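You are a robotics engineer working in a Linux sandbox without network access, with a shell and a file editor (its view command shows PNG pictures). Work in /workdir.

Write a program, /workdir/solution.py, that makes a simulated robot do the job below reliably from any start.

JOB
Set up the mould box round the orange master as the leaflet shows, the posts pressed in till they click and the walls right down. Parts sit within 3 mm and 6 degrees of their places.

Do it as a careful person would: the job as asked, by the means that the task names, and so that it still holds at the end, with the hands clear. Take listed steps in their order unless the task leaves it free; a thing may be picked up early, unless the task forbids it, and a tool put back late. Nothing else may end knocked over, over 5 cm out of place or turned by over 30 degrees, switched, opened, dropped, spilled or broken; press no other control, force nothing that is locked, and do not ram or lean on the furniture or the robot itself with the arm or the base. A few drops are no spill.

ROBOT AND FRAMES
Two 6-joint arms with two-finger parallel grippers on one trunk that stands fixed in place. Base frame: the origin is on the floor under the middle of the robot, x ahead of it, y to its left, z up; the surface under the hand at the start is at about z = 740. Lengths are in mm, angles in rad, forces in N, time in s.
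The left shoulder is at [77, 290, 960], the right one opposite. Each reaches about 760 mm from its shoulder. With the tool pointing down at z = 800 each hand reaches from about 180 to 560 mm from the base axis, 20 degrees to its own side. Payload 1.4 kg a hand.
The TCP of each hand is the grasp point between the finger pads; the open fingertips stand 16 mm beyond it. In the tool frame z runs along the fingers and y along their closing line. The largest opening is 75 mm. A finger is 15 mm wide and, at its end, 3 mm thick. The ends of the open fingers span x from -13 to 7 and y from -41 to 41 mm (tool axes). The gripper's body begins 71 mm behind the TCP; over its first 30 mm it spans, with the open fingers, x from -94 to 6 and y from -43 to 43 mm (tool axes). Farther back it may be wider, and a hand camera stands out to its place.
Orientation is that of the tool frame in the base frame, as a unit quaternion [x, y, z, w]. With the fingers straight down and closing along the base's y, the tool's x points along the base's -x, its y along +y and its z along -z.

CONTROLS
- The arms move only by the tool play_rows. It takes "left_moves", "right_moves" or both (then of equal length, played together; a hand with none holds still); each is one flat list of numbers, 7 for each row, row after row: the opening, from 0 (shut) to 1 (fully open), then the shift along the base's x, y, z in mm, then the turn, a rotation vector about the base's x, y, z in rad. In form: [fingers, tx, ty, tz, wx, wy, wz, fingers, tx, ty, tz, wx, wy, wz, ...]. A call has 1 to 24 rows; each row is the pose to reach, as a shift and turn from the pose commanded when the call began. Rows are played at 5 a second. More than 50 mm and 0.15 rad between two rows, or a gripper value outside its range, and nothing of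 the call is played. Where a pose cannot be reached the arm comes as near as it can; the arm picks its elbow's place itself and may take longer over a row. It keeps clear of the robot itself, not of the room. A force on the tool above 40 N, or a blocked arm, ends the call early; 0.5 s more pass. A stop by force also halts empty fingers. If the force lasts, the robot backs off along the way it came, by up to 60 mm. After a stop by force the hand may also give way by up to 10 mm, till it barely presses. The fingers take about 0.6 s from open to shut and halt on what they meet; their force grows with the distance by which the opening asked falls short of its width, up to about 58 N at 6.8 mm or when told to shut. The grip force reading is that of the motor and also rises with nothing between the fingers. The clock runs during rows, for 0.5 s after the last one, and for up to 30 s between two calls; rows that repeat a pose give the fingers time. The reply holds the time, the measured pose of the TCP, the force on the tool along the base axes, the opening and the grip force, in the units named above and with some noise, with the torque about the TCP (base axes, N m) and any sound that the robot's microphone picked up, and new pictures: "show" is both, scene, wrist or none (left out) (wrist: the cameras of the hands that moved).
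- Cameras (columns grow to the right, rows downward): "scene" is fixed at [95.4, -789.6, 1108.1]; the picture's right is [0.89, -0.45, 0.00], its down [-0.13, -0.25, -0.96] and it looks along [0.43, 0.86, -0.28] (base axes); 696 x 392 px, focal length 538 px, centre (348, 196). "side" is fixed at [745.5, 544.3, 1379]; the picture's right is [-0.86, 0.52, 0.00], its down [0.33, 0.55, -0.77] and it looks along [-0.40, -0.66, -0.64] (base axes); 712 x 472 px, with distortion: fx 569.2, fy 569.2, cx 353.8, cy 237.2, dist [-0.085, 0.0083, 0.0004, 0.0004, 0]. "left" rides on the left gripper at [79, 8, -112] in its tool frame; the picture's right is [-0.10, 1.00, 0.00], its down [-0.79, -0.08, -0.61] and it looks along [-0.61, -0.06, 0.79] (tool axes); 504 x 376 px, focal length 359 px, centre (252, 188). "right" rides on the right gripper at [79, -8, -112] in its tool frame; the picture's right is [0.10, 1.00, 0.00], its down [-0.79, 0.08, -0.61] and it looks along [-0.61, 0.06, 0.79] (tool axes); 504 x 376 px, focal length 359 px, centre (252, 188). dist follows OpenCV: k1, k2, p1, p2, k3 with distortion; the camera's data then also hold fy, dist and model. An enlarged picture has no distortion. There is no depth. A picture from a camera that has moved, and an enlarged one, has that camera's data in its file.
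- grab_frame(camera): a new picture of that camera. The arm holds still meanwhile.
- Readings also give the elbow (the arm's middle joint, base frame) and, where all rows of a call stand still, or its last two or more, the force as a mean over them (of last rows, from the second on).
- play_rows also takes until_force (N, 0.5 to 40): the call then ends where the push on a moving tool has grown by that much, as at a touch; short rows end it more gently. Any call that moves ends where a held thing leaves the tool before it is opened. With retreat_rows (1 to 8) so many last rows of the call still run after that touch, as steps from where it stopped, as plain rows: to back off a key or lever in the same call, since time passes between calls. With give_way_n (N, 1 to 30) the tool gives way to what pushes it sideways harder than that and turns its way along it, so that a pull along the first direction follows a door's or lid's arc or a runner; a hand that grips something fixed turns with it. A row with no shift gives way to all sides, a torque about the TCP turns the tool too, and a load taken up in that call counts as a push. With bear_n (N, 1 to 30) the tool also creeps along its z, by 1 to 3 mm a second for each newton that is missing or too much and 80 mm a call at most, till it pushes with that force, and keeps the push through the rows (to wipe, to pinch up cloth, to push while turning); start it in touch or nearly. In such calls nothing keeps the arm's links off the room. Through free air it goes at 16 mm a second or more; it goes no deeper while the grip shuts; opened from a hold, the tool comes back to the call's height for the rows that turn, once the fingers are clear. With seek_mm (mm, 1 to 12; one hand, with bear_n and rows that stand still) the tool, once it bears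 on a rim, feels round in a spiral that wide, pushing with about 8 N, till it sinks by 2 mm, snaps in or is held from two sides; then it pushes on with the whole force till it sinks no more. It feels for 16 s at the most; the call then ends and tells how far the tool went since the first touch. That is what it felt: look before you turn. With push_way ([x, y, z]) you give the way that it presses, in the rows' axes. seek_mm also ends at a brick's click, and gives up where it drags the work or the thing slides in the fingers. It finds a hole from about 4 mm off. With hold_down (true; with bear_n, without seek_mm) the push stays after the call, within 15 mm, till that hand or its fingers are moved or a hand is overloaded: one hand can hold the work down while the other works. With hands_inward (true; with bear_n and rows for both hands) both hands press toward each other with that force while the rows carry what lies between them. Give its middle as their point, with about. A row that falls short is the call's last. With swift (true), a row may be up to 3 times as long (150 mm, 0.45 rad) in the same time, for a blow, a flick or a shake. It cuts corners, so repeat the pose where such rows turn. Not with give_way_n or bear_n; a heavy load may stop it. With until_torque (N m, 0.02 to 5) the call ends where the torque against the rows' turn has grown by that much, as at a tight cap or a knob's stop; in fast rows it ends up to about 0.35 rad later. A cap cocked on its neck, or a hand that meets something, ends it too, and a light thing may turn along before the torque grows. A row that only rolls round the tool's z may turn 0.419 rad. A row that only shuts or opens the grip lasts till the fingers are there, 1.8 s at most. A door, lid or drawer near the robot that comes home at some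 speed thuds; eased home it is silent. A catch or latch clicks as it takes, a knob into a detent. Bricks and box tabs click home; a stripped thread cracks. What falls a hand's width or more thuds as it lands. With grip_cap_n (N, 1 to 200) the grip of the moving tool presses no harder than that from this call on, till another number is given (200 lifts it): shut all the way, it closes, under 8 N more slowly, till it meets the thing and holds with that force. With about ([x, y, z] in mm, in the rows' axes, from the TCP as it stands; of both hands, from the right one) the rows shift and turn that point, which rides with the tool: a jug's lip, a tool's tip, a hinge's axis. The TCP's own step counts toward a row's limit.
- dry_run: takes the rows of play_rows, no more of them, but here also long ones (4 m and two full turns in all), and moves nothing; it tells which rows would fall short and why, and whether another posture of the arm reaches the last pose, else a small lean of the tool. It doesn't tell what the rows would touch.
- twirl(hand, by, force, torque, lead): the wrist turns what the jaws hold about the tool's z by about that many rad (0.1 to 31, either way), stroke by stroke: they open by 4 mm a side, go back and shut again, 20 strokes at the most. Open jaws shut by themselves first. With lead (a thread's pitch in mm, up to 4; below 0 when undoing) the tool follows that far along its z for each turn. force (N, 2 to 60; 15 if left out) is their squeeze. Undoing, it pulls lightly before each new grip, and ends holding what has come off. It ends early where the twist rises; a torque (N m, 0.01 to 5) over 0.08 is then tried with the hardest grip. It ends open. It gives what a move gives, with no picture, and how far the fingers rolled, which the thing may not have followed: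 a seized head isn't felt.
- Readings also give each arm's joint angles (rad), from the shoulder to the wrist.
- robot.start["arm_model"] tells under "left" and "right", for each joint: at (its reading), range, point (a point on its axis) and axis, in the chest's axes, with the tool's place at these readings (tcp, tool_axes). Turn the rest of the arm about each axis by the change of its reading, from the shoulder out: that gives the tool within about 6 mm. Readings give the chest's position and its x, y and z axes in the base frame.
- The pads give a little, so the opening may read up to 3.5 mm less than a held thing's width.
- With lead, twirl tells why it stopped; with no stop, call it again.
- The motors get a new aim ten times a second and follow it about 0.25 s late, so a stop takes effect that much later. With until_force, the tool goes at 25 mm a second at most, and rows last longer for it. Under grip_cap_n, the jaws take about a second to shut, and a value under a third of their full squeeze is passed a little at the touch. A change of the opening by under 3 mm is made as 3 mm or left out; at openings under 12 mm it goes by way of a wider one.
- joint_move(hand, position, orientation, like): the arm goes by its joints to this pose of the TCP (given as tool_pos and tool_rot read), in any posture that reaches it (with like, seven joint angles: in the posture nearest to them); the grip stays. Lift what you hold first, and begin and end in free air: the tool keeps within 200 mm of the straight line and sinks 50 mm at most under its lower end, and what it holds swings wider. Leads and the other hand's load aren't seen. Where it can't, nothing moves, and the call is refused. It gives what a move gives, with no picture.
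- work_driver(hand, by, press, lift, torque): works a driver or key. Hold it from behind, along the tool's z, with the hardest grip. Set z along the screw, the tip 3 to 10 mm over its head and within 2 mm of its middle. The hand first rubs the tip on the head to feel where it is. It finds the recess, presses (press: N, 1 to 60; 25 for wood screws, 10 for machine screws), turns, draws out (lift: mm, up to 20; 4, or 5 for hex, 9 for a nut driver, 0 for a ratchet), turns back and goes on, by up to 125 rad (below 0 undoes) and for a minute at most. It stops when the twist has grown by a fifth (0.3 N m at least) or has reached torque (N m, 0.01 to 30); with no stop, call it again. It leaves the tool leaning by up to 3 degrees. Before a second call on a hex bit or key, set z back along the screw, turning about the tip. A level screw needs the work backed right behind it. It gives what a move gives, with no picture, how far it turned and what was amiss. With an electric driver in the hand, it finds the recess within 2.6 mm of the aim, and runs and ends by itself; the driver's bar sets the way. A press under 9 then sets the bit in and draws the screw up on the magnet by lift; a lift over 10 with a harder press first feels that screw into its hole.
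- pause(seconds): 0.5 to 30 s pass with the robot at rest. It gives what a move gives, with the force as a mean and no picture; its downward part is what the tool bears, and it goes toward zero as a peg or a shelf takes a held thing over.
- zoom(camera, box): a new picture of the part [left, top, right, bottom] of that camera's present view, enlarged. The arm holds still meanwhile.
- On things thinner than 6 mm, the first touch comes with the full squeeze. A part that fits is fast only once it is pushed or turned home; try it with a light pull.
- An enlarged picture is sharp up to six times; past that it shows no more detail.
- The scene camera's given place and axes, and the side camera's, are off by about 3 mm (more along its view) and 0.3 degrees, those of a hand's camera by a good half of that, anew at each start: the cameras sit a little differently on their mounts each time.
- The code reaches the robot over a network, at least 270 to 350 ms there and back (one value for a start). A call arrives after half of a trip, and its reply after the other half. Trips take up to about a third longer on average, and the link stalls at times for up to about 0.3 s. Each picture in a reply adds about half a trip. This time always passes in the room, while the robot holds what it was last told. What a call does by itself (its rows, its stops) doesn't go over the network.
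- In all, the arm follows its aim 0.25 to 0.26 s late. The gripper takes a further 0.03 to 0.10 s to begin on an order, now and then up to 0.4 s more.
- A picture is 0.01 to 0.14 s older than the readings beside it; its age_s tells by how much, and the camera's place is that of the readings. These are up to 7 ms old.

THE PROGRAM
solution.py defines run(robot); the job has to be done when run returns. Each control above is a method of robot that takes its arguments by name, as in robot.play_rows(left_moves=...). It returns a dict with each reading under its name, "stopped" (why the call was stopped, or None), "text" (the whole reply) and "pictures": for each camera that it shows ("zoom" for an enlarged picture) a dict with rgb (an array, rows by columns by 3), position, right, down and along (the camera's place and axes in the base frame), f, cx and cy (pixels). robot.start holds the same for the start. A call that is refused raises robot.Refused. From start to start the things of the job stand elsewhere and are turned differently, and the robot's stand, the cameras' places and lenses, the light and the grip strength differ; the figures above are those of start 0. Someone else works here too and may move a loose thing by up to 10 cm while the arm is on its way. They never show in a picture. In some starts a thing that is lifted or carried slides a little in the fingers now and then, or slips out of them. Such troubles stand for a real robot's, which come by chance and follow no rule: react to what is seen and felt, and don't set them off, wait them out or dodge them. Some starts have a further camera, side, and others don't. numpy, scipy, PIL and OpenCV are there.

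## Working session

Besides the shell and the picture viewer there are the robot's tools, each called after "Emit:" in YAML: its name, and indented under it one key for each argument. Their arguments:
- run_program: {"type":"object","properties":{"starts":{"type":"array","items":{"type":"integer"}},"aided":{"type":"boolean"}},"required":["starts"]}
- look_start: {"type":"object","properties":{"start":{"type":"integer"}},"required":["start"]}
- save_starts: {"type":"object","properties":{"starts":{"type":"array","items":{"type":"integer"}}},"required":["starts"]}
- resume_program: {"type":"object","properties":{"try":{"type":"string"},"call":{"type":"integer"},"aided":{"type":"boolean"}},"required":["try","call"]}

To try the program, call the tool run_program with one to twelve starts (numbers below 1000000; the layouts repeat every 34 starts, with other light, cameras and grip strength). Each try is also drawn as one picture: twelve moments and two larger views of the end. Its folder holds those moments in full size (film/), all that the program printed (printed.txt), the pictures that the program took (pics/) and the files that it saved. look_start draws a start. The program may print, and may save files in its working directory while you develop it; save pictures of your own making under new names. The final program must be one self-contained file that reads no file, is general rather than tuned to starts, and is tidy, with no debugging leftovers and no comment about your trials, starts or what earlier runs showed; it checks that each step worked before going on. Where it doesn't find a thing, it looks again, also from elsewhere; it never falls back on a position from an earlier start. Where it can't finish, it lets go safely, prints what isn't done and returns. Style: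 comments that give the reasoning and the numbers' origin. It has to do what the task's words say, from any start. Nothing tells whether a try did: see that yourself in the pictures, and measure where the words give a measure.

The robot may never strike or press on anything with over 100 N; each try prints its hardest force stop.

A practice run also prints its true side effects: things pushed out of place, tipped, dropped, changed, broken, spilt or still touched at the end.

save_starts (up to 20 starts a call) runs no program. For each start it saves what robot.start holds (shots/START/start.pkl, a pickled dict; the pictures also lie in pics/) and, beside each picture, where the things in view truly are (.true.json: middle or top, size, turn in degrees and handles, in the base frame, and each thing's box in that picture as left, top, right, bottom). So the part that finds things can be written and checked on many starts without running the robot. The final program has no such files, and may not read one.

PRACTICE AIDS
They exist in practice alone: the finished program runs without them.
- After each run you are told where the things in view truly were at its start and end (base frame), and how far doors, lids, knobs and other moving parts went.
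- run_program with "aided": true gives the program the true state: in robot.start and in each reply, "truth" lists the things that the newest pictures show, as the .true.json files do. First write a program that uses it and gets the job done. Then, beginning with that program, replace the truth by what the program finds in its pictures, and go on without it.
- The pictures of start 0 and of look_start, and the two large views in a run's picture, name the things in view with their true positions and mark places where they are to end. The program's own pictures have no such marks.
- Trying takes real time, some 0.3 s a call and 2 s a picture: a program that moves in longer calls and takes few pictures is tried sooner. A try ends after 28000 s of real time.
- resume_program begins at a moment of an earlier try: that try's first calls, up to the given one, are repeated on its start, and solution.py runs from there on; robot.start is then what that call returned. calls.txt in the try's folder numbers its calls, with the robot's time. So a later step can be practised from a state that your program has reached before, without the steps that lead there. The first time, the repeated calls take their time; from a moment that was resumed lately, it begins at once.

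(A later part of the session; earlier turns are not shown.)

```bash
cd /workdir && cat src/c_parts.py src/d_find.py
```

```text
# ---------------------------------------------------------------- the things of the job (sizes in mm)

TABLE = 740.0
PLATE_TOP, HOLDER_TOP = 16.0, 20.0
SOCKETS = [(x, y) for x in (-55, 55) for y in (-42, 42)]
HOLDER_SOCKETS = [(x, y) for x in (-26, 26) for y in (-26, 26)]


def add_sockets(shape, places, z):
    for at in places:
        shape.loop(rectangle(7.4, 7.4, z, at), 4, 1.5, 0.5)
        shape.loop(rectangle(6.2, 6.2, z - 1.25, at), 3, 1.5)


def slab(hx, hy, top):
    """A block with rounded corners and a 1 mm chamfer round its top."""
    shape = Shape().solid(np.vstack([rectangle(hx, hy, 0), rectangle(hx, hy, top - 1.5)]))
    shape.loop(rectangle(hx, hy, top - 1), 7, 7, 0.5)
    shape.loop(rectangle(hx - 1, hy - 1, top), 7, 7, 0.5)
    shape.loop(rectangle(hx, hy, 0.3), 7, 7)
    return shape


def plate_shape():
    shape = slab(85, 70, PLATE_TOP)
    add_sockets(shape, SOCKETS, PLATE_TOP)
    shape.circle(2.75, 24, 6)
    shape.flank(4, 17, 4, 21.5, 2)
    return shape


def post_holder_shape():
    shape = slab(52, 52, HOLDER_TOP)
    add_sockets(shape, HOLDER_SOCKETS, HOLDER_TOP)
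    return shape


def funnel_holder_shape():
    shape = slab(28, 28, 24)
    shape.circle(6.2, 22.7, 12)
    return shape


def post_shape():
    """Origin at the shoulder: a core with four corner bars, tapered on top, and the tenon below."""
    shape = Shape().solid(box_corners((-5, 5), (-5, 5), (0, 54)))
    shape.solid(np.vstack([rectangle(6, 6, 0), rectangle(6, 6, -8), rectangle(5, 5, -9)]))
    for k in range(4):
        R = rot_z(k * np.pi / 2)
        low, mid, top = (np.array([[s, s, z], [10, s, z], [10, 10, z], [s, 10, z]]) @ R.T
                         for s, z in ((2.85, 0), (2.85, 53), (4.45, 56)))
        shape.solid(np.vstack([low, mid, top]))
        shape.loop(top, 2, 0.7)
        shape.line(low[2], top[2], 4, 1)
        for i in (1, 3):
            shape.line(low[i], mid[i], 4, 1, 0.7)
            shape.line(low[i], low[2], 2, 0.7)
        shape.line(R @ [6, 6, 0], R @ [6, 6, -8], 2.3, 0.7)
        shape.line(R @ [5, -2.85, 54], R @ [5, 2.85, 54], 2.2, 0.7, 0.7)
    shape.loop(rectangle(5, 5, -9), 2, 0.7, 0.7)
    shape.loop(rectangle(6, 6, -8), 2.2, 0.7, 0.7)
    return shape


def wall_shape(half, notch):
    """Origin in the middle of the lower edge; x runs along the wall."""
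    rim = [(half, 0), (half, 52), *notch, *[(-x, z) for x, z in notch[::-1]], (-half, 52), (-half, 0)]
    shape = Shape().solid(box_corners((-half, half), (-2.5, 2.5), (0, min(z for _, z in rim[1:-1]))))
    for sign in (-1, 1):
        if notch:
            shape.solid([[sign * x, y, z] for x, z in rim[:4] for y in (-2.5, 2.5)])
        shape.loop(np.array([[x, sign * 2.5, z] for x, z in rim]), 3.5, 0.7)
    # Seen edge-on, as it is in the hand, only the short edges tell where a wall is along itself.
    for x, z in rim:
        shape.line([x, -2.5, z], [x, 2.5, z], 0.6, 0.7, 1.5)
    for x in (-half, half) if notch else ():
        shape.line([x, -2.5, 48], [x, 2.5, 48], 0.6, 0.7, 0.5)      # a seam
    return shape


def bridge_shape():
    """Origin on the ground between the feet; the bar spans z 9 to 18."""
    shape = Shape().solid(box_corners((-69, 69), (-13, 13), (9, 17.5)))
    shape.loop(rectangle(68.8, 12.8, 17.7), 3.5, 1)
    for sign in (-1, 1):
        foot = [(58.1, 9), (61.1, 0), (69, 0), (69, 17.5)]
        shape.solid([[sign * x, y, z] for x, z in foot for y in (-13, 13)])
        shape.line([-58, sign * 13, 9], [58, sign * 13, 9], 4, 1)
        for z in (0, 9):            # the foot's lower edge, and its seam with the bar
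            shape.line([sign * 69, -13, z], [sign * 69, 13, z], 3, 1)
        for (x0, z0), (x1, z1) in zip(foot, foot[1:]):
            for y in (-13, 13):
                shape.line([sign * x0, y, z0], [sign * x1, y, z1], 2.5, 0.7)
    shape.circle(7.5, 18, 12, 0.5)
    shape.circle(6.2, 16.7, 16)
    return shape


def funnel_shape():
    """Origin at the tip of the spout."""
    shape = Shape().solid(np.vstack([ring(24, 46, 32), ring(24, 35, 32), ring(10.4, 16.7, 32), ring(10.4, 15, 32)]))
    shape.solid(np.vstack([ring(5.75, 15), ring(5.75, 0)]))
    shape.circle(24, 46, 36)
    shape.circle(22.1, 46, 36, 0.7)
    shape.circle(24, 35, 30, 0.5)
    shape.circle(10.4, 15, 18, 0.7)
    shape.circle(5.6, 0.3, 14)
    shape.flank(24, 35, 24, 46, 3)
    shape.flank(10.4, 16.7, 24, 35, 6)
    shape.flank(5.75, 1, 5.75, 15, 4)
    return shape


def master_shape():
    shape = Shape().solid(np.vstack([ring(23.3, 1, 32), ring(23.3, 30, 32), ring(21.8, 32, 32)]))
    shape.circle(21.8, 32, 36)
    shape.circle(19.2, 32, 36)
    shape.circle(23.3, 1, 36, 0.5)
    shape.flank(23.3, 2, 23.3, 29, 7)
    return shape


def hold(tip, tilt, lean=0.0, skew=0.0):
    """Tool pose in a part's axes: the fingers close along y and end at `tip`.

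    A tilt (degrees) above 0 lowers the hand's camera; lean and skew set the pads askew on the part.
    """
    R = rot_z(skew * DEG) @ rot([lean * DEG, 0, 0]) @ rot([0, -tilt * DEG, 0]) @ np.diag([-1.0, 1, -1])
    return pose(R, tip - R @ [1, 0, 16])


class Kind:
    """A kind of thing: its looks, its like turns about z, the ways it rests and the ways to hold it.

    `entry` is the height above its place at which it meets the lead-in on its way down; below `inside` it is past it.
    """

    def __init__(self, name, shape, colour, turns, rests, grips=(), entry=0, inside=0):
        self.name, self.shape, self.colour = name, shape, colour
        self.turns = np.array([pose(rot_z(2 * np.pi * k / turns)) for k in range(turns)])
        self.round = turns > 4
        self.corners = np.vstack(shape.corners)
        self.middle = (self.corners.min(0) + self.corners.max(0)) / 2
        self.bulk = Shape().solid(self.corners)
        self.rests = [pose(R, [*-(R @ self.middle)[:2], TABLE + (-(self.corners @ R[2]).min() if z is None else z)])
                      for R, z in rests]
        self.holds = np.array([T for T, _, _ in grips])
        self.widths = np.array([width for _, width, _ in grips])
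        self.costs = np.array([cost for _, _, cost in grips])
        # A part that is gripped askew turns till it lies flat on the pads: that hold is listed before its askew ones.
        square = [np.abs(T[:3, 1]).max() > 0.9999 for T in self.holds]
        self.settled = np.maximum.accumulate(np.arange(len(grips)) * square).astype(int)
        self.entry, self.inside, self.tip = entry, inside, self.corners[:, 2].min() * UP

    def skin(self, rest):
        """Points of a resting thing that show its colour from wherever above it is seen."""
        corners = apply(rest, self.corners)
        low, high = corners.min(0), corners.max(0)
        points = np.random.default_rng(0).uniform(low + [1, 1, 0.45 * (high - low)[2]], high - 1, (400, 3))
        points = points[self.shape.distance(apply(inv(rest), points)) < -0.8][:24]
        if self.colour == "metal":          # its sides mirror the table
            points[:, 2] = high[2]
        return points


def post_grips():
    grips = [(hold([0, 0, 32], tilt), 20, abs(tilt) / 40) for tilt in (0, 12, 24, 36, 48, -12, -24)]
    # Held aslant, a post can be both taken off the table and stood up.
    grips += [(hold([-2.5 * np.sign(tilt), 0, z], tilt), 20, 1.5) for tilt in (-42, -48, -54, 54, 59, 64) for z in (36, 42)]
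    # From straight above, a lying post can only be laid elsewhere: by its sides or by its ends.
    grips += [(hold([-2.5 * np.sign(tilt), 0, z], tilt), 20, abs(z - 28) / 20 + abs(abs(tilt) - 90) / 40)
              for tilt in (-70, -90, -110, 70, 90, 110) for z in (8, 18, 28, 38, 48)]
    return grips + [(pose(rot([a, 0, 0]), [0, 0, 23.5]) @ hold([0, 0, -3], 0), 65, 2.5) for a in (-np.pi / 2, np.pi / 2)]


def wall_grips():
    return [(hold([x, 0, 33], tilt, lean), round(5 + 38 * np.sin(abs(lean) * DEG)), abs(tilt) / 40 + abs(x) / 30 + abs(lean))
            for tilt in (0, 12, 24, 36, 48, 58, -12, -24) for x in (-20, -10, 0, 10, 20)
            for lean in (0, -3, 3, -6, 6, -9, 9, -12, 12, -16, 16)]


def bridge_grips():
    return [(hold([x, 0, 7], tilt, 0, skew), round(26 / np.cos(skew * DEG) + 24 * abs(np.tan(skew * DEG))),
             abs(tilt) / 40 + abs(x) / 30 + abs(skew) / 5)
            for tilt in (0, 15, 30, 42, 50, 57, -15) for x in (0, -22, 22, -50, 50) for skew in (0, -15, 15, -30, 30, -42, 42)]


def cup_grips(width, heights):
    """The fingertips pass the axis by 6 mm, so that the pads' faces hold the widest part."""
    return [(hold([1 + 6 * np.sin(tilt * DEG), 0, z], tilt), width, abs(tilt - 10) / 40 + (z - heights[0]) / 8)
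            for tilt in (0, 10, 20, 28, 36, 43, 50, 57, -12) for z in heights]


LEVEL, ON_SIDE = np.eye(3), rot([0, np.pi / 2, 0])
PLATE = Kind("base plate", plate_shape(), "dark", 2, [(LEVEL, 0)])
POST = Kind("post", post_shape(), "metal", 4, [(LEVEL, HOLDER_TOP), (ON_SIDE, None)], post_grips(), 9, 4.5)
MASTER = Kind("master", master_shape(), "orange", 24, [(LEVEL, 0)], cup_grips(46.6, (14, 21)), 8, 3.5)
WHITE = Kind("white wall", wall_shape(49.5, []), "white", 2, [(LEVEL, 8), (LEVEL, 0)], wall_grips(), 56, 45)
BLUE = Kind("blue wall", wall_shape(36.5, [(15.1, 52), (13.7, 48)]), "blue", 2, [(LEVEL, 8), (LEVEL, 0)], wall_grips(), 56, 45)
BRIDGE = Kind("bridge", bridge_shape(), "yellow", 2, [(LEVEL, 0)], bridge_grips(), 4, 2)
FUNNEL = Kind("funnel", funnel_shape(), "red", 24, [(LEVEL, 0), (LEVEL, 9)], cup_grips(48, (29, 34)), 15, 10.5)
POST_HOLDER = Kind("post holder", post_holder_shape(), "brown", 4, [(LEVEL, 0)])
WALL_HOLDER = Kind("wall holder", slab(58, 96, HOLDER_TOP), "brown", 2, [(LEVEL, 0)])
FUNNEL_HOLDER = Kind("funnel holder", funnel_holder_shape(), "brown", 4, [(LEVEL, 0)])

# The leaflet's steps in their order, with the parts' places in the plate's axes.
STEPS = [(POST, [pose(None, [x, y, PLATE_TOP]) for x, y in SOCKETS]),
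         (MASTER, [pose(None, [0, 0, PLATE_TOP])]),
         (WHITE, [pose(None, [0, y, PLATE_TOP]) for y in (-42, 42)]),
         (BLUE, [pose(rot_z(np.pi / 2), [x, 0, PLATE_TOP]) for x in (-55, 55)]),
         (BRIDGE, [pose(None, [0, 0, PLATE_TOP + 39])]),
         (FUNNEL, [pose(None, [0, 0, PLATE_TOP + 42])])]


class Thing:
    def __init__(self, kind, T):
        self.kind, self.T = kind, T
        self.place = None               # its place in the plate's axes, once it is built in
        self.home = False               # whether it is right down there, and a post has clicked
        self.failures = 0               # how often it didn't go in as it is held

    @property
    def middle(self):
        return apply(self.T, self.kind.middle)

    @property
    def lying(self):
        return self.T[2, 2] < 0.5


# ---------------------------------------------------------------- the hand (tool axes)

def hand_solids(width):
    """Corners of the convex pieces of the hand at this opening."""
    sections = [[(6.5, 2.5, 16), (-4.5, 2.5, 16)], [(6.5, 6, 0), (-20, 4, 0)], [(6.5, 13, -22), (-42, 7, -22)],
                [(6.5, 18, -35), (-60, 10, -35)], [(6.5, 22, -48), (-93, 12, -48)], [(6.5, 23, -72), (-93, 23, -72)]]
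    solids = [np.array([[x, sign * (width / 2 + y * outer), z] for x, y, z in a + b for outer in (0, 1)])
              for a, b in zip(sections, sections[1:]) for sign in (-1, 1)]
    solids.append(box_corners((-94, 7), (-43, 43), (-100, -62)))
    solids.append(np.vstack([ring(31, z, 8) for z in (-100, -200)]) + [-44, 0, 0])
    solids.append(box_corners((72, 102), (-22, 22), (-137, -107)))      # the camera, on either hand
    solids.append(box_corners((-15, 72), (-13, 13), (-132, -120)))      # its stalk
    return solids


@lru_cache(None)
def hand_shape(width):
    shape = Shape()
    for corners in hand_solids(width)[:11]:
        shape.solid(corners)
    return shape


@lru_cache(None)
def hand_points(width):
    """Points on the hand's edges and across its faces, and the room that each should keep."""
    points = []
    for corners in hand_solids(width):
        step = 4 if corners[:, 2].max() > -30 else 9
        for face in ConvexHull(corners).simplices:
            for a, b in zip(corners[face], corners[np.roll(face, 1)]):
                points.append(np.linspace(a, b, 2 + int(np.linalg.norm(b - a) / step)))
    points = np.unique(np.vstack(points).round(1), axis=0)
    # Errors of the tool's angle count the more the farther a point is from the fingertips.
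    return points, np.minimum(np.linalg.norm(points - [0, 0, 16], axis=1) / 30, 4)


def finger_edges():
    """The edges that a hand's camera sees of its fully open fingers."""
    shape = Shape()
    for sign in (-1, 1):
        side = np.array([1, sign, 1])
        shape.line(side * [5.3, 41.7, 8.4], side * [5.3, 45.0, -10.6], 1.5, 1)
        shape.line(side * [5.3, 45.0, -10.6], side * [5.3, 63.8, -55.6], 2.3, 2)
        shape.line(side * [-12.6, 37.5, 8.4], side * [-41.8, 38.8, -27.6], 2.4, 2)
        shape.line(side * [3.8, 37.5, 15], side * [-4.2, 37.5, 15], 1.1, 0.5)
    return shape


# ---------------------------------------------------------------- finding things

# Least and greatest tints (see View.tints) of each colour, as measured under varied light.
COLOURS = {"metal": ((-0.25, 0.07, -0.35), (0.02, 0.40, 0.7)),
           "white": ((-0.20, 0.09, -0.45), (-0.02, 0.35, 0.6)),
           "dark": ((-0.25, 0.15, -1.1), (-0.05, 0.42, -0.25)),
           "blue": ((-1.0, 0.42, -1.5), (-0.24, 1.2, 0.2)),
           "yellow": ((-0.1, -2.0, -1.0), (0.2, -0.42, 0.3)),
           "orange": ((0.33, -0.8, -1.4), (0.85, -0.06, -0.15)),
           "red": ((0.50, 0.0, -2.0), (2.0, 0.5, -0.4)),
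           "brown": ((0.03, -0.25, -0.8), (0.2, -0.02, -0.08))}


def colour_map(view, colour):
    """How well (0 to 1) each pixel has the colour."""
    if colour not in view.maps:
        low, high = np.array(COLOURS[colour], np.float32)
        off = np.maximum(np.maximum(low - view.tints(), view.tints() - high), 0) / np.float32([0.05, 0.05, 0.15])
        view.maps[colour] = np.exp(-0.5 * (off ** 2).sum(2)) * view.clear()
    return view.maps[colour]


def pixels_at(view, points, spots):
    """Columns and rows of points (n, 3) or (m, n, 3), turned about z and shifted by each of the spots (m, 3: x, y, yaw)."""
    c, s = np.cos(spots[:, 2:]), np.sin(spots[:, 2:])
    x, y, z = np.moveaxis(points, -1, 0)
    x, y = c * x - s * y + spots[:, :1], s * x + c * y + spots[:, 1:2]
    u, v, w = (a * x + b * y + (c * z + d) for a, b, c, d in inv(view.pose)[:3].tolist())
    w = float(view.f) / np.maximum(w, 1)
    return u * w + float(view.centre[0]), v * w + float(view.centre[1])


def lookup(image, u, v):
    return cv2.remap(image, u.astype(np.float32), v.astype(np.float32), cv2.INTER_NEAREST)


def coloured(view, kind, points, spots):
    """At each spot the share of the points in sight that have the kind's colour; less if many are out of sight."""
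    u, v = pixels_at(view, points.astype(np.float32), spots)
    return lookup(colour_map(view, kind.colour), u, v).sum(1) / np.maximum(lookup(view.clear(), u, v).sum(1), 0.6 * len(points))


@lru_cache(None)
def templates(kind, rest):
    """Edge points and directions of a resting thing, seen from every 15 degrees round and 12 degrees off the vertical."""
    T, found = kind.rests[rest], np.zeros((24, 7, 2, 72, 3), np.float32)
    for i, j in np.ndindex(*found.shape[:2]):
        eye = apply(inv(T), rot_z(i * 15 * DEG) @ rot([0, (j + 0.3) * 12 * DEG, 0]) @ (300 * UP) + TABLE * UP)
        points, tangents, weights = kind.shape.edges(eye)
        keep = ~kind.shape.hides(eye, points, -0.12) & (np.abs((unit(points - eye) * tangents).sum(1)) < 0.95)
        if T[2, 3] > TABLE + 1 and T[2, 2] > 0.9:           # what stands in a holder shows only above it
            keep &= apply(T, points)[:, 2] > TABLE + HOLDER_TOP
        share = np.cumsum(weights * keep)
        some = np.searchsorted(share, (np.arange(72) + 0.5) / 72 * share[-1])
        found[i, j] = apply(T, points[some]), tangents[some] @ T[:3, :3].T
    return found


def edge_scores(view, kind, rest, spots, blur):
    """For each spot how well the picture has edges where, and as, the thing would show them."""
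    to_eye = view.pose[:2, 3] - spots[:, :2]
    round_about = np.round((np.arctan2(to_eye[:, 1], to_eye[:, 0]) - spots[:, 2]) / (15 * DEG)).astype(int) % 24
    slant = np.minimum(np.arctan2(np.hypot(*to_eye.T), view.pose[2, 3] - TABLE) // (12 * DEG), 6).astype(int)
    points, tangents = np.moveaxis(templates(kind, rest)[round_about, slant], 1, 0)
    (u, v), (u1, v1) = pixels_at(view, points, spots), pixels_at(view, points + tangents, spots)
    layer = np.round(np.arctan2(u - u1, v1 - v) / (np.pi / 8)) % 8
    seen = lookup(view.clear(), u, v)
    found = lookup(view.edge_map(blur).reshape(-1, view.size[0]), u, v + layer * int(view.size[1]))
    return (found * seen).sum(1) / np.maximum(seen.sum(1), 0.8 * seen.shape[1])


def search(view, kind, centre, radius, slack=2.0, most=6):
    """The likeliest poses of things of a kind that rest within `radius` of `centre`, as (score, pose), best first.

    Spots are tried every `slack` mm, which is also how far an edge may lie from where it is expected.
    """
    steps = np.arange(-radius, radius + 1, slack)
    grid = np.stack(np.meshgrid(steps, steps), -1).reshape(-1, 2)
    grid = grid[np.hypot(*grid.T) <= radius] + centre[:2]
    found = []
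    for rest, T in enumerate(kind.rests):
        skin, upright = kind.skin(T), abs(T[2, 2]) > 0.9
        size = np.hypot(*apply(T, kind.corners)[:, :2].T).max()
        period = 2 * np.pi / (len(kind.turns) if upright else 1)
        yaws = [0.0] if kind.round and upright else np.linspace(0, period, int(period * size / (1.3 * slack)) + 1, endpoint=False)
        # Colour sifts the spots cheaply: first at the thing's middle, then all over it.
        # A patch of the colour that is far larger than the thing, such as a leaflet, is left out.
        pixels, scale = view.project(np.c_[grid, np.full(len(grid), skin[:, 2].mean())]), view.f / (view.pose[2, 3] - TABLE)
        near, far = (sample(cv2.blur(colour_map(view, kind.colour), (1 + int(mm * scale),) * 2)
                            / (cv2.blur(view.clear(), (1 + int(mm * scale),) * 2) + 0.01), pixels) for mm in (14, 3.5 * size))
        spots = grid[view.inside(pixels) & (near > 0.25) & (far < 0.7)]
        spots = np.c_[np.repeat(spots, len(yaws), 0), np.tile(yaws, len(spots))].astype(np.float32)
        for first in range(0, len(spots), 10000):
            some = spots[first:first + 10000]
            colour = coloured(view, kind, skin, some)
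            some, colour = some[colour > 0.5], colour[colour > 0.5]
            if len(some):
                scores = edge_scores(view, kind, rest, some, int(np.clip(round(0.7 * slack * scale), 1, 8))) * np.sqrt(colour)
                found += [(scores[i], pose(rot_z(some[i, 2]), [*some[i, :2], 0]) @ T) for i in apart(some[:, :2], scores, most)]
    middles = np.array([apply(T, kind.middle)[:2] for _, T in found]).reshape(-1, 2)
    return [found[i] for i in apart(middles, np.array([score for score, _ in found]), most)]


def apart(places, scores, most):
    """Indices of the best scores, each at least 16 mm from a better one; no two parts' middles can be nearer."""
    chosen, scores = [], scores.copy()
    while len(chosen) < most and len(scores) and scores.max() > 0:
        chosen.append(scores.argmax())
        scores[np.hypot(*(places - places[chosen[-1]]).T) < 16] = 0
    return chosen
```

```bash
cd /workdir && cat src/e_plan.py src/f_arm.py
```

```text
# ---------------------------------------------------------------- where the hand fits

ROOM = 10.0         # more room than this makes no difference
PLAYS = (9, 4)      # gap between each open finger and the part: as wanted, and in a tight spot


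def clearance(tools, width, things, extra=None):
    """For each tool pose the least room (mm) between the hand, with `extra` points, and things or furniture."""
    points, keep_off = hand_points(int(width))
    if extra is not None:
        points, keep_off = np.vstack([points, extra]), np.r_[keep_off, np.full(len(extra), 4.0)]
    top = max([TABLE] + [apply(thing.T, thing.kind.corners)[:, 2].max() for thing in things]) + ROOM
    room = np.full(len(tools), ROOM)
    for first in range(0, len(tools), 200):
        some = tools[first:first + 200]
        world = (points @ some[:, :3, :3].transpose(0, 2, 1) + some[:, None, :3, 3]).astype(np.float32)
        x, z = world[:, :, 0], world[:, :, 2]
        platform = np.maximum(x - 175, z - 905)       # the robot's own, which ends at x 160, z 890
        least = (np.minimum(z - TABLE, platform) - keep_off).min(1)
        which, point = np.nonzero((z < top) & (least > -ROOM)[:, None])
        low = world[which, point]
        for thing in things:
            reach = np.linalg.norm(thing.kind.corners - thing.kind.middle, axis=1).max() + ROOM
            near = ((low - thing.middle.astype(np.float32)) ** 2).sum(1) < reach ** 2
            if near.any():
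                distance = thing.kind.bulk.distance(apply(inv(thing.T), low[near]))
                np.minimum.at(least, which[near], distance - keep_off[point[near]])
        room[first:first + 200] = np.minimum(least, ROOM)
    return room


def tool_costs(arm, tools, width, things, rise, sight=None):
    """How awkward each tool pose is (inf: impossible), and the opening to use.

    The tool must be able to rise straight by `rise`, and from up there its camera should show the points in `sight`.
    """
    raised = tools.copy()
    raised[:, 2, 3] += rise
    q, margin = arm.solve(tools)
    margin = np.minimum(margin, arm.solve(raised)[1])
    # Past 60 degrees the wrist's yaw nears the posture where pitch and roll are one axis.
    able = np.flatnonzero((margin > 0.03) & (tools[:, 2, 2] < -0.4) & (np.abs(q[:, 4] - np.pi / 2) < 1.1))
    costs, openings = np.full(len(tools), np.inf), np.zeros(len(tools))
    for play, extra in zip(PLAYS, (0, 1)):
        opening = min(width + 2 * play, 75)
        room = clearance(tools[able], opening, things)
        cost = np.where(room > -1, extra + 4 / np.maximum(room, 1) + 8 * np.maximum(1 - room, 0) + 0.12 / np.minimum(margin[able], 0.5), np.inf)
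        better = cost < costs[able]
        costs[able[better]], openings[able[better]] = cost[better], opening
        able = able[room < ROOM / 2]
    for T in arm.shunned:
        costs += 2.5 * ((np.linalg.norm(tools[:, :3, 3] - T[:3, 3], axis=1) < 30) & ((tools[:, :3, :3] * T[:3, :3]).sum((1, 2)) > 2.95))
    if sight is not None:
        costs += 0.15 / (arm.sees(raised, sight) + 0.01)
    return costs, openings


def grip_costs(arm, kind, poses, things, rise, wanted=None, sight=None):
    """For each of the part's poses and each way to hold it: the cost, tool pose and opening of its best like turn."""
    tools = np.asarray(poses)[:, None, None] @ kind.turns[None, None] @ kind.holds[None, :, None]
    costs, openings = np.full(tools.shape[:3], np.inf), np.zeros(tools.shape[:3])
    for width in np.unique(kind.widths):
        some = (kind.widths == width) & (True if wanted is None else wanted)
        if some.any():
            found = tool_costs(arm, tools[:, some].reshape(-1, 4, 4), width, things, rise, sight)
            costs[:, some], openings[:, some] = (a.reshape(len(tools), -1, len(kind.turns)) for a in found)
    i, j = np.indices(costs.shape[:2])
    best = costs.argmin(2)
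    return costs[i, j, best], tools[i, j, best], openings[i, j, best]


# ---------------------------------------------------------------- what to move next

LIFT = 16.0         # straight up by this much, a part is free of its holder
HOVER = 7.0         # the gap at which a part is lined up over its lead-in: two of the joints' jerks
AWKWARD = 8.0       # from this cost on, a move is weighed against laying the part down and taking it anew


class Move:
    """One arm takes a thing by one of its holds and sets it down at a pose: a place on the plate, or on the table."""

    def __init__(self, cost, arm, thing, hold_index, pick, goal, place=None):
        self.cost, self.arm, self.thing, self.goal, self.place = cost, arm, thing, goal, place
        self.hold, self.settled = thing.kind.holds[[hold_index, thing.kind.settled[hold_index]]]
        self.width = thing.kind.widths[thing.kind.settled[hold_index]]
        _, self.tool, self.opening = (a[0, hold_index] for a in pick)


def pick_costs(arm, kind, poses, things, wanted=None):
    costs, tools, openings = grip_costs(arm, kind, poses, things, LIFT, wanted)
    return costs + kind.costs, tools, openings


def landmarks(plate):
    """Points all over the plate's top: the more of them a picture holds, the better it tells the plate's place."""
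    return apply(plate.T, [(x, y, PLATE_TOP) for x in range(-80, 81, 20) for y in range(-66, 67, 22)])


def put_costs(arm, kind, poses, things, wanted, plate=None):
    """For each pose, on the plate if that is given, and each hold by which the thing was taken: the cost of setting it there."""
    rise, sight = (kind.entry + HOVER, landmarks(plate)) if plate else (LIFT, None)
    return grip_costs(arm, kind, poses, things, rise, np.isin(np.arange(len(wanted)), kind.settled[wanted]), sight)[0][:, kind.settled]


def free_spots(things, size, bare):
    """Points of the table that were seen to be bare and where a thing of this radius has room, roomiest first."""
    spots = np.array([(x, y, TABLE + 8) for x in range(250, 600, 35) for y in range(-260, 430, 35)])
    room = np.min([thing.kind.bulk.distance(apply(inv(thing.T), spots)) for thing in things], 0) - size
    order = np.argsort(-np.minimum(room, 45) + 0.02 * np.hypot(spots[:, 0] - 420, spots[:, 1]))
    return (spot * [1, 1, 0] for spot in spots[order[room[order] > 14]] if bare(spot, size + 8))


def direct_moves(arms, things, part, plate, places):
    """The cheapest move of a part to each of the places that it can be brought to."""
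    kind, others, moves = part.kind, [thing for thing in things if thing is not part], []
    for arm in arms:
        pick = pick_costs(arm, kind, [part.T], others)
        costs = pick[0] + put_costs(arm, kind, plate.T @ places, others, np.isfinite(pick[0][0]), plate)
        moves += [Move(row.min(), arm, part, row.argmin(), pick, plate.T @ place, place)
                  for row, place in zip(costs, places) if np.isfinite(row.min())]
    return moves


def stopovers(arms, things, kind, plate, places, bare):
    """For one free spot after another: the ways to rest a part there, and what it costs to bring it on to one of the places."""
    every = np.ones(len(kind.holds), bool)
    ends = [put_costs(arm, kind, plate.T @ places, things, every, plate).min(0) + np.where(kind.settled == np.arange(len(every)), 0, np.inf)
            for arm in arms]
    rest = next(T for T in kind.rests if apply(T, kind.corners)[:, 2].min() < TABLE + 1.5)
    yaws = [0] if kind.round else np.arange(0, 360 if rest[2, 2] < 0.5 else 180, 20)
    for spot in free_spots(things, np.hypot(*apply(rest, kind.corners)[:, :2].T).max(), bare):
        poses = np.array([pose(rot_z(yaw * DEG), spot) @ rest for yaw in yaws])
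        onward = np.min([(pick_costs(arm, kind, poses, things, np.isfinite(end))[0] + end).min(1) for arm, end in zip(arms, ends)], 0)
        if np.isfinite(onward).any():
            yield poses[np.isfinite(onward)], onward[np.isfinite(onward)]


def detour(arms, things, part, plate, places, bare):
    """The cheapest move that lays a part down where it can be taken anew and brought to one of the places, or None."""
    kind, others, best = part.kind, [thing for thing in things if thing is not part], None
    picks = [(arm, pick_costs(arm, kind, [part.T], others)) for arm in arms]
    picks = [(arm, pick) for arm, pick in picks if np.isfinite(pick[0]).any()]
    for tried, (poses, onward) in enumerate(stopovers(arms, others, kind, plate, places, bare) if picks else []):
        if best is not None and tried > 24:
            break
        for arm, pick in picks:
            costs = pick[0] + put_costs(arm, kind, poses, others, np.isfinite(pick[0][0])) + onward[:, None]
            i, j = np.unravel_index(costs.argmin(), costs.shape)
            if costs[i, j] < (best.cost if best else np.inf):
                best = Move(costs[i, j], arm, part, j, pick, poses[i])
    return best


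def cheapest_move(arms, things, parts, plate, places, bare):
    """The cheapest move of one of these like parts to, or toward, one of the places; or None."""
    best = min((move for part in parts for move in direct_moves(arms, things, part, plate, places)),
               key=lambda move: move.cost, default=None)
    if (best is None or best.cost > AWKWARD):
        for part in parts:
            move = detour(arms, things, part, plate, places, bare)
            # A wall stood on the table is easily knocked over, so that is a last resort.
            if move and move.cost + (30 if part.kind in (WHITE, BLUE) else 2) < (best.cost if best else np.inf):
                return move
    return best


def next_move(arms, things, parts, plate, places, bare):
    """The move to make next for one of these like parts, or None."""
    kind, places = parts[0].kind, np.array(places)
    standing = [part for part in parts if not part.lying]
    square, hardness = kind.settled == np.arange(len(kind.holds)), []
    for i, place in enumerate(places):
        filled = [thing for thing in things if thing not in parts] + [Thing(kind, plate.T @ T) for T in np.delete(places, i, 0)]
        hardness.append(min((put_costs(arm, kind, [plate.T @ place], filled, square, plate) + kind.costs).min() for arm in arms))
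    # The place that would be hardest to get at once the others are filled goes first.
    for i in np.argsort(hardness)[::-1] if standing else []:
        move = cheapest_move(arms, things, standing, plate, places[i:i + 1], bare)
        if move:
            return move
    # A lying post is first stood loosely in whichever socket suits a slanting hand, and taken on from there.
    return cheapest_move(arms, things, parts, plate, places, bare)


# ---------------------------------------------------------------- moving an arm

class Trouble(Exception):
    """A move didn't go as planned; the job looks again and makes a new plan."""


class Moved(Trouble):
    """The things aren't as they were last seen, and have to be found anew."""


class Arm:
    """One arm. Its commands are kept as joint angles, since friction and give are the joints' own."""
    # Measured on the robot. A sliding joint stops LAG short of its aim, give or take SCATTER.
    LAG = np.array([0.26, 0.78, 0.45, 0.36, 0.36, 0.32]) * DEG
    SCATTER = np.array([0.12, 0.25, 0.3, 0.2, 0.15, 0.15]) * DEG
    STIFFNESS = np.array([75, 75, 75, 11, 11, 11]) * 1000.0        # N mm per rad that the aim lies off
    GAINS = np.array([-0.55, 0, -0.5, -0.9, -0.2, 0]) * DEG     # play and sag, see Kinematics.errors

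    def __init__(self, robot, side):
        self.robot, self.side = robot, side
        self.motors = Kinematics(robot.start, side)                 # as the robot reckons
        self.true = Kinematics(robot.start, side, self.GAINS)       # with the errors that the pictures show
        self.solve = self.true.inverse
        self.held, self.in_hand, self.snapped = None, None, False
        self.shunned = []           # tool poses at which something has gone wrong
        self.read(robot.start)
        self.aim, self.aim_known, self.opening = self.q, False, 75.0
        self.lens = View(robot.start["pictures"][side])
        read_tool = pose(Rotation.from_quat(robot.start[side + "_tool_rot"]).as_matrix(), robot.start[side + "_tool_pos"])
        self.given_mount = self.mount = inv(read_tool) @ self.lens.pose

    def read(self, reply):
        self.q = np.array(reply[self.side + "_joint angles"])[Kinematics.USED]
        self.width = reply[self.side + "_gripper_width"]
        self.snapped |= "snap" in reply.get("text", "")

    @property
    def tool(self):
        return self.true.forward(self.q)

    @property
    def part(self):
        return self.tool @ self.in_hand

    def play(self, aims, **options):
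        """Plays joint aims, one a row; steps over the limit for a row are split."""
        rows = []
        low = self.motors.low.copy()
        low[2] = Kinematics.LEAST_BEND - np.arctan2(*Kinematics.FORE) + np.pi / 2 - 0.03
        aims = np.clip(aims, low + 0.005, self.motors.high - 0.005)
        for a, b in zip([self.aim, *aims], aims):
            shift, turn = gap(self.motors.forward(a), self.motors.forward(b))
            n = 1 + int(max(np.linalg.norm(shift) / 46, np.linalg.norm(turn) / 0.14))
            rows += list(np.linspace(a, b, n + 1)[1:])
        for first in range(0, len(rows), 24):
            start, some = self.motors.forward(self.aim), rows[first:first + 24]
            moves = [float(v) for T in self.motors.chain(some)[0] for v in np.r_[self.opening / 75, np.r_[gap(start, T)]]]
            reply = self.robot.play_rows(**{self.side + "_moves": moves}, **options)
            self.read(reply)
            if reply["stopped"]:
                # The robot has set its own aim near where the arm stands.
                self.aim, self.aim_known = self.q, False
                raise Trouble("the %s arm stopped: %s" % (self.side, reply["stopped"]))
            self.aim = some[-1]

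    def take_aim(self):
        """In free air: rows are relative to the robot's aim, which only joint_move sets outright."""
        T = self.motors.forward(self.aim)
        try:
            self.read(self.robot.joint_move(hand=self.side, position=T[:3, 3].tolist(),
                                            orientation=Rotation.from_matrix(T[:3, :3]).as_quat().tolist(),
                                            like=np.insert(self.aim, 2, 0).tolist()))
            self.aim_known = True
        except self.robot.Refused:
            pass

    def leaning(self, point, force):
        """How far the aims must lie beyond the joints for a point of the hand to bear down with this force.

        The robot calls an arm blocked if a joint lies 0.16 rad off its aim. A slanting push spares a slanting wrist.
        """
        forces = np.array([(x, y, -force) for x in range(-8, 9) for y in range(-8, 9)])
        leans = forces @ self.true.jacobian(self.q, point)[:3] / self.STIFFNESS
        return leans[np.argmin(np.hypot(*forces[:, :2].T) + 300 * np.maximum(np.abs(leans).max(1) - 0.125, 0))]

    def follow(self, path, step=40.0, lean=np.zeros(6)):
        """Goes along joint angles (n, 6) at about `step` mm a row, each aim led by its joint's lag."""
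        path = np.vstack([self.q, path])
        tools = self.true.chain(path)[0]
        turns = np.linalg.norm(np.diff(path, axis=0), axis=1)
        way = np.r_[0, np.cumsum(np.maximum(np.linalg.norm(np.diff(tools[:, :3, 3], axis=0), axis=1), 300 * turns) + 1e-6)]
        n = int(np.ceil(way[-1] / step)) + 2
        speed = np.minimum(np.minimum(np.arange(n) + 1, n - np.arange(n)), 3.0)
        stops = np.r_[0, np.cumsum(speed)] * way[-1] / speed.sum()
        rows = np.stack([np.interp(stops, way, joint) for joint in path.T], 1)
        aims, lead, turned = [], np.zeros(6), rows[0]
        for row in rows[1:]:
            # A joint that has hardly anywhere to go is left sticking where it is.
            going = np.abs(row - turned) > 0.15 * DEG
            lead, turned = np.where(going, np.sign(row - turned) * self.LAG, lead), np.where(going, row, turned)
            aims.append(row + lead + lean)
        self.play(aims + aims[-1:] * 2)         # the arm needs 0.9 s to come to rest

    def line(self, start, end):
        """Joint angles along the straight way between two tool poses."""
        return self.solve([between(start, end, s) for s in np.linspace(0, 1, 9)[1:]])[0]

    def straight(self, goal, step=20.0, **options):
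        self.follow(self.line(self.tool, goal), step, **options)

    def rise(self, height, step=20.0):
        self.straight(shifted(self.tool, height * UP), step)

    def lowest(self, tools):
        """How high the hand and what it holds are at their lowest, over the table or the robot's platform."""
        points = np.vstack(hand_solids(self.opening) + ([apply(self.in_hand, self.held.kind.corners)] if self.held else []))
        world = points @ tools[:, :3, :3].transpose(0, 2, 1) + tools[:, None, :3, 3]
        return (world[:, :, 2] - 70 * np.clip((195 - world[:, :, 0]) / 20, 0, 1)).min(1)

    def lifted(self, q, height):
        """The same postures, raised as far as needed to clear a height; at full reach they come inward."""
        tools = self.true.chain(q)[0]
        for _ in range(3):
            tools[:, 2, 3] += np.maximum(height - self.lowest(self.true.chain(q)[0]), 0)
            q = self.solve(tools)[0]
        return q

    def travel(self, goal, height):
        """Up to a height that clears the things, across by the joints, and down to the goal."""
        if not self.aim_known:
            self.straight(self.true.forward(self.lifted(self.q, height)))
            self.take_aim()
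        across = self.lifted(np.linspace(*self.lifted(np.vstack([self.q, self.solve(goal)[0]]), height), 25), height)
        first, last = self.true.chain(across[[0, -1]])[0]
        self.follow(np.vstack([self.line(self.tool, first), across, self.line(last, goal)]))
        self.aim_known &= np.abs(self.aim - self.q).max() < 2.5 * DEG

    def nudge(self, errors, held_still=()):
        """One small move that makes errors(q) least; a joint that moves lands a little off, so few are moved."""
        now = errors(self.q)
        slopes = np.stack([(errors(self.q + 1e-3 * e) - now) / 1e-3 for e in np.eye(6)], 1)
        best, least = np.zeros(6), np.inf
        for moved in np.array(list(product((False, True), repeat=6))[1:]):
            if not moved[list(held_still)].any():
                A = slopes[:, moved]
                turn = np.linalg.solve(A.T @ A + np.eye(moved.sum()) / (6 * DEG) ** 2, -A.T @ now)
                cost = ((now + A @ turn) ** 2).sum() + ((A * self.SCATTER[moved]) ** 2).sum()
                if cost < least:
                    best, least = np.zeros(6), cost
                    best[moved] = turn
        aim = self.q + best + np.sign(best) * self.LAG
        # A joint that stuck though it was asked the same way before is asked a little harder.
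        stuck = np.sign(best) * (self.aim - aim) > -0.1 * DEG
        self.play([np.where(stuck & (best != 0), self.aim + np.sign(best) * 0.15 * DEG, aim)] * 3)

    def settle(self, errors, tries):
        """Nudges till no error is over 1; tells whether that was reached."""
        for _ in range(tries):
            if np.abs(errors(self.q)).max() < 1:
                return True
            self.robot.note("nudge", errors(self.q))  #DEV
            self.nudge(errors)
        return np.abs(errors(self.q)).max() < 1

    def sunk(self, q, point, depth):
        """The joint angles at which the shoulder alone has lowered a point (tool axes) by `depth`."""
        rate = self.true.jacobian(q, apply(self.true.forward(q), point))[2, 1]
        return q - np.eye(6)[1] * depth / rate

    def sink(self, point, depth):
        """Lowers by the shoulder alone: the other joints stick, so the way is an arc that is known exactly."""
        goal = self.aim.copy()
        goal[1] = self.sunk(self.q, point, depth)[1] + self.LAG[1]
        self.play([*np.linspace(self.aim, goal, 6)[1:], goal, goal])

    def relax(self):
        """Takes the aim back to where the arm stands, so that it won't jump when the fingers open."""
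        self.play([*np.linspace(self.aim, self.q, 4)[1:], self.q])

    def grip(self, opening, **options):
        self.opening = opening
        self.play([self.aim], **options)

    def aimed(self, target, azimuth, slant, distance, roll=0.0):
        """Tool pose that shows the target clear of the fingers, in the middle of the picture's upper half."""
        ray = unit(self.mount[:3, :3] @ [0, -0.24, 1])
        R = rot_z(azimuth) @ rot([0, np.arcsin(-ray[0]) - slant * DEG, 0]) @ np.diag([-1.0, 1, -1]) @ rot(roll * DEG * ray)
        return pose(R, target - R @ (self.mount[:3, 3] + distance * ray))

    def facing(self, height, target, distance, turn=0.0, slant=0.0, roll=0.0):
        """Tool pose within reach that shows the target, with the hand above a height (None if there is none).

        It looks `turn` degrees aside from the shoulder's line, from at least that distance and `slant` off the vertical.
        """
        azimuth = np.arctan2(*(target - self.true.origin)[1::-1]) + turn * DEG
        for steep, back in sorted(product(np.arange(slant, 70, 5), range(0, 200, 20)), key=lambda way: way[0] + way[1] / 5):
            T = self.aimed(target, azimuth, steep, distance + back, roll)
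            if self.solve(T)[1][0] > 0.05 and self.lowest(T[None])[0] > height:
                return T
        return None

    def body(self, q):
        """Balls (middles, radii) that hold the arm and its hand in each of these postures."""
        tools, joints, _ = self.true.chain(q)
        links = np.concatenate([np.linspace(joints[:, k], joints[:, k + 1], 7) for k in (1, 2, 3)]).reshape(-1, 3)
        hand = np.vstack([apply(T, hand_points(75)[0][::25]) for T in tools])
        return np.vstack([links, hand]), np.r_[np.full(len(links), 60.0), np.full(len(hand), 12.0)]

    def sees(self, tools, points):
        """For each tool pose the share of the points that lie in the camera's picture; a grazing sight counts less."""
        cameras = tools @ self.mount
        rays = points - cameras[:, None, :3, 3]
        steep = np.clip(-2 * unit(rays)[:, :, 2], 0, 1) ** 2
        return (self.lens.inside(self.lens.pixels(rays @ cameras[:, :3, :3]), 8) * steep).mean(1)

    def view(self, picture):
        """The picture, with the camera where it truly is."""
        view = View(picture)
        view.q = self.motors.inverse(view.pose @ inv(self.given_mount))[0][0]
        view.tool = self.true.forward(view.q)
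        view.side = self.side  #DEV
        view.pose = view.tool @ self.mount
        # The fingers recede behind their pads, so a thin wall shows between them to its far end.
        view.covers = [(hand_shape(round(max(self.width + 1, 9))), view.tool, 0.0 if self.held else 1.5)]
        return view

    def picture(self):
        return self.view(self.robot.grab_frame(camera=self.side)["pictures"][self.side])

    def zoom(self, points, most=4.0):
        """An enlarged picture that holds the points, as far as the camera sees them."""
        self.lens.pose, size = self.tool @ self.mount, self.lens.size
        pixels = np.clip(self.lens.project(points), 0, size)
        share = np.clip(((np.ptp(pixels, axis=0) + 24) / size).max(), 1 / most, 1)
        if share > 0.85:
            return self.picture()
        corner = np.clip((pixels.min(0) + pixels.max(0) - share * size) / 2, 0, (1 - share) * size)
        box = [int(v) for v in (*corner, *(corner + share * size))]
        return self.view(self.robot.zoom(camera=self.side, box=box)["pictures"]["zoom"])

    def find_mount(self, view):
        """The open fingers show how far the camera sits from its given place. Tells whether they did."""
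        view.covers = []
        T, support = fit([(view, [])], finger_edges(), view.tool, (2, 2, 2, 0.15, 0.15, 0.15), 5, view.tool[:3, :3])
        if support > 0.6:
            self.mount = pose(None, -(inv(view.tool) @ T)[:3, 3]) @ self.mount
        return support > 0.6
```

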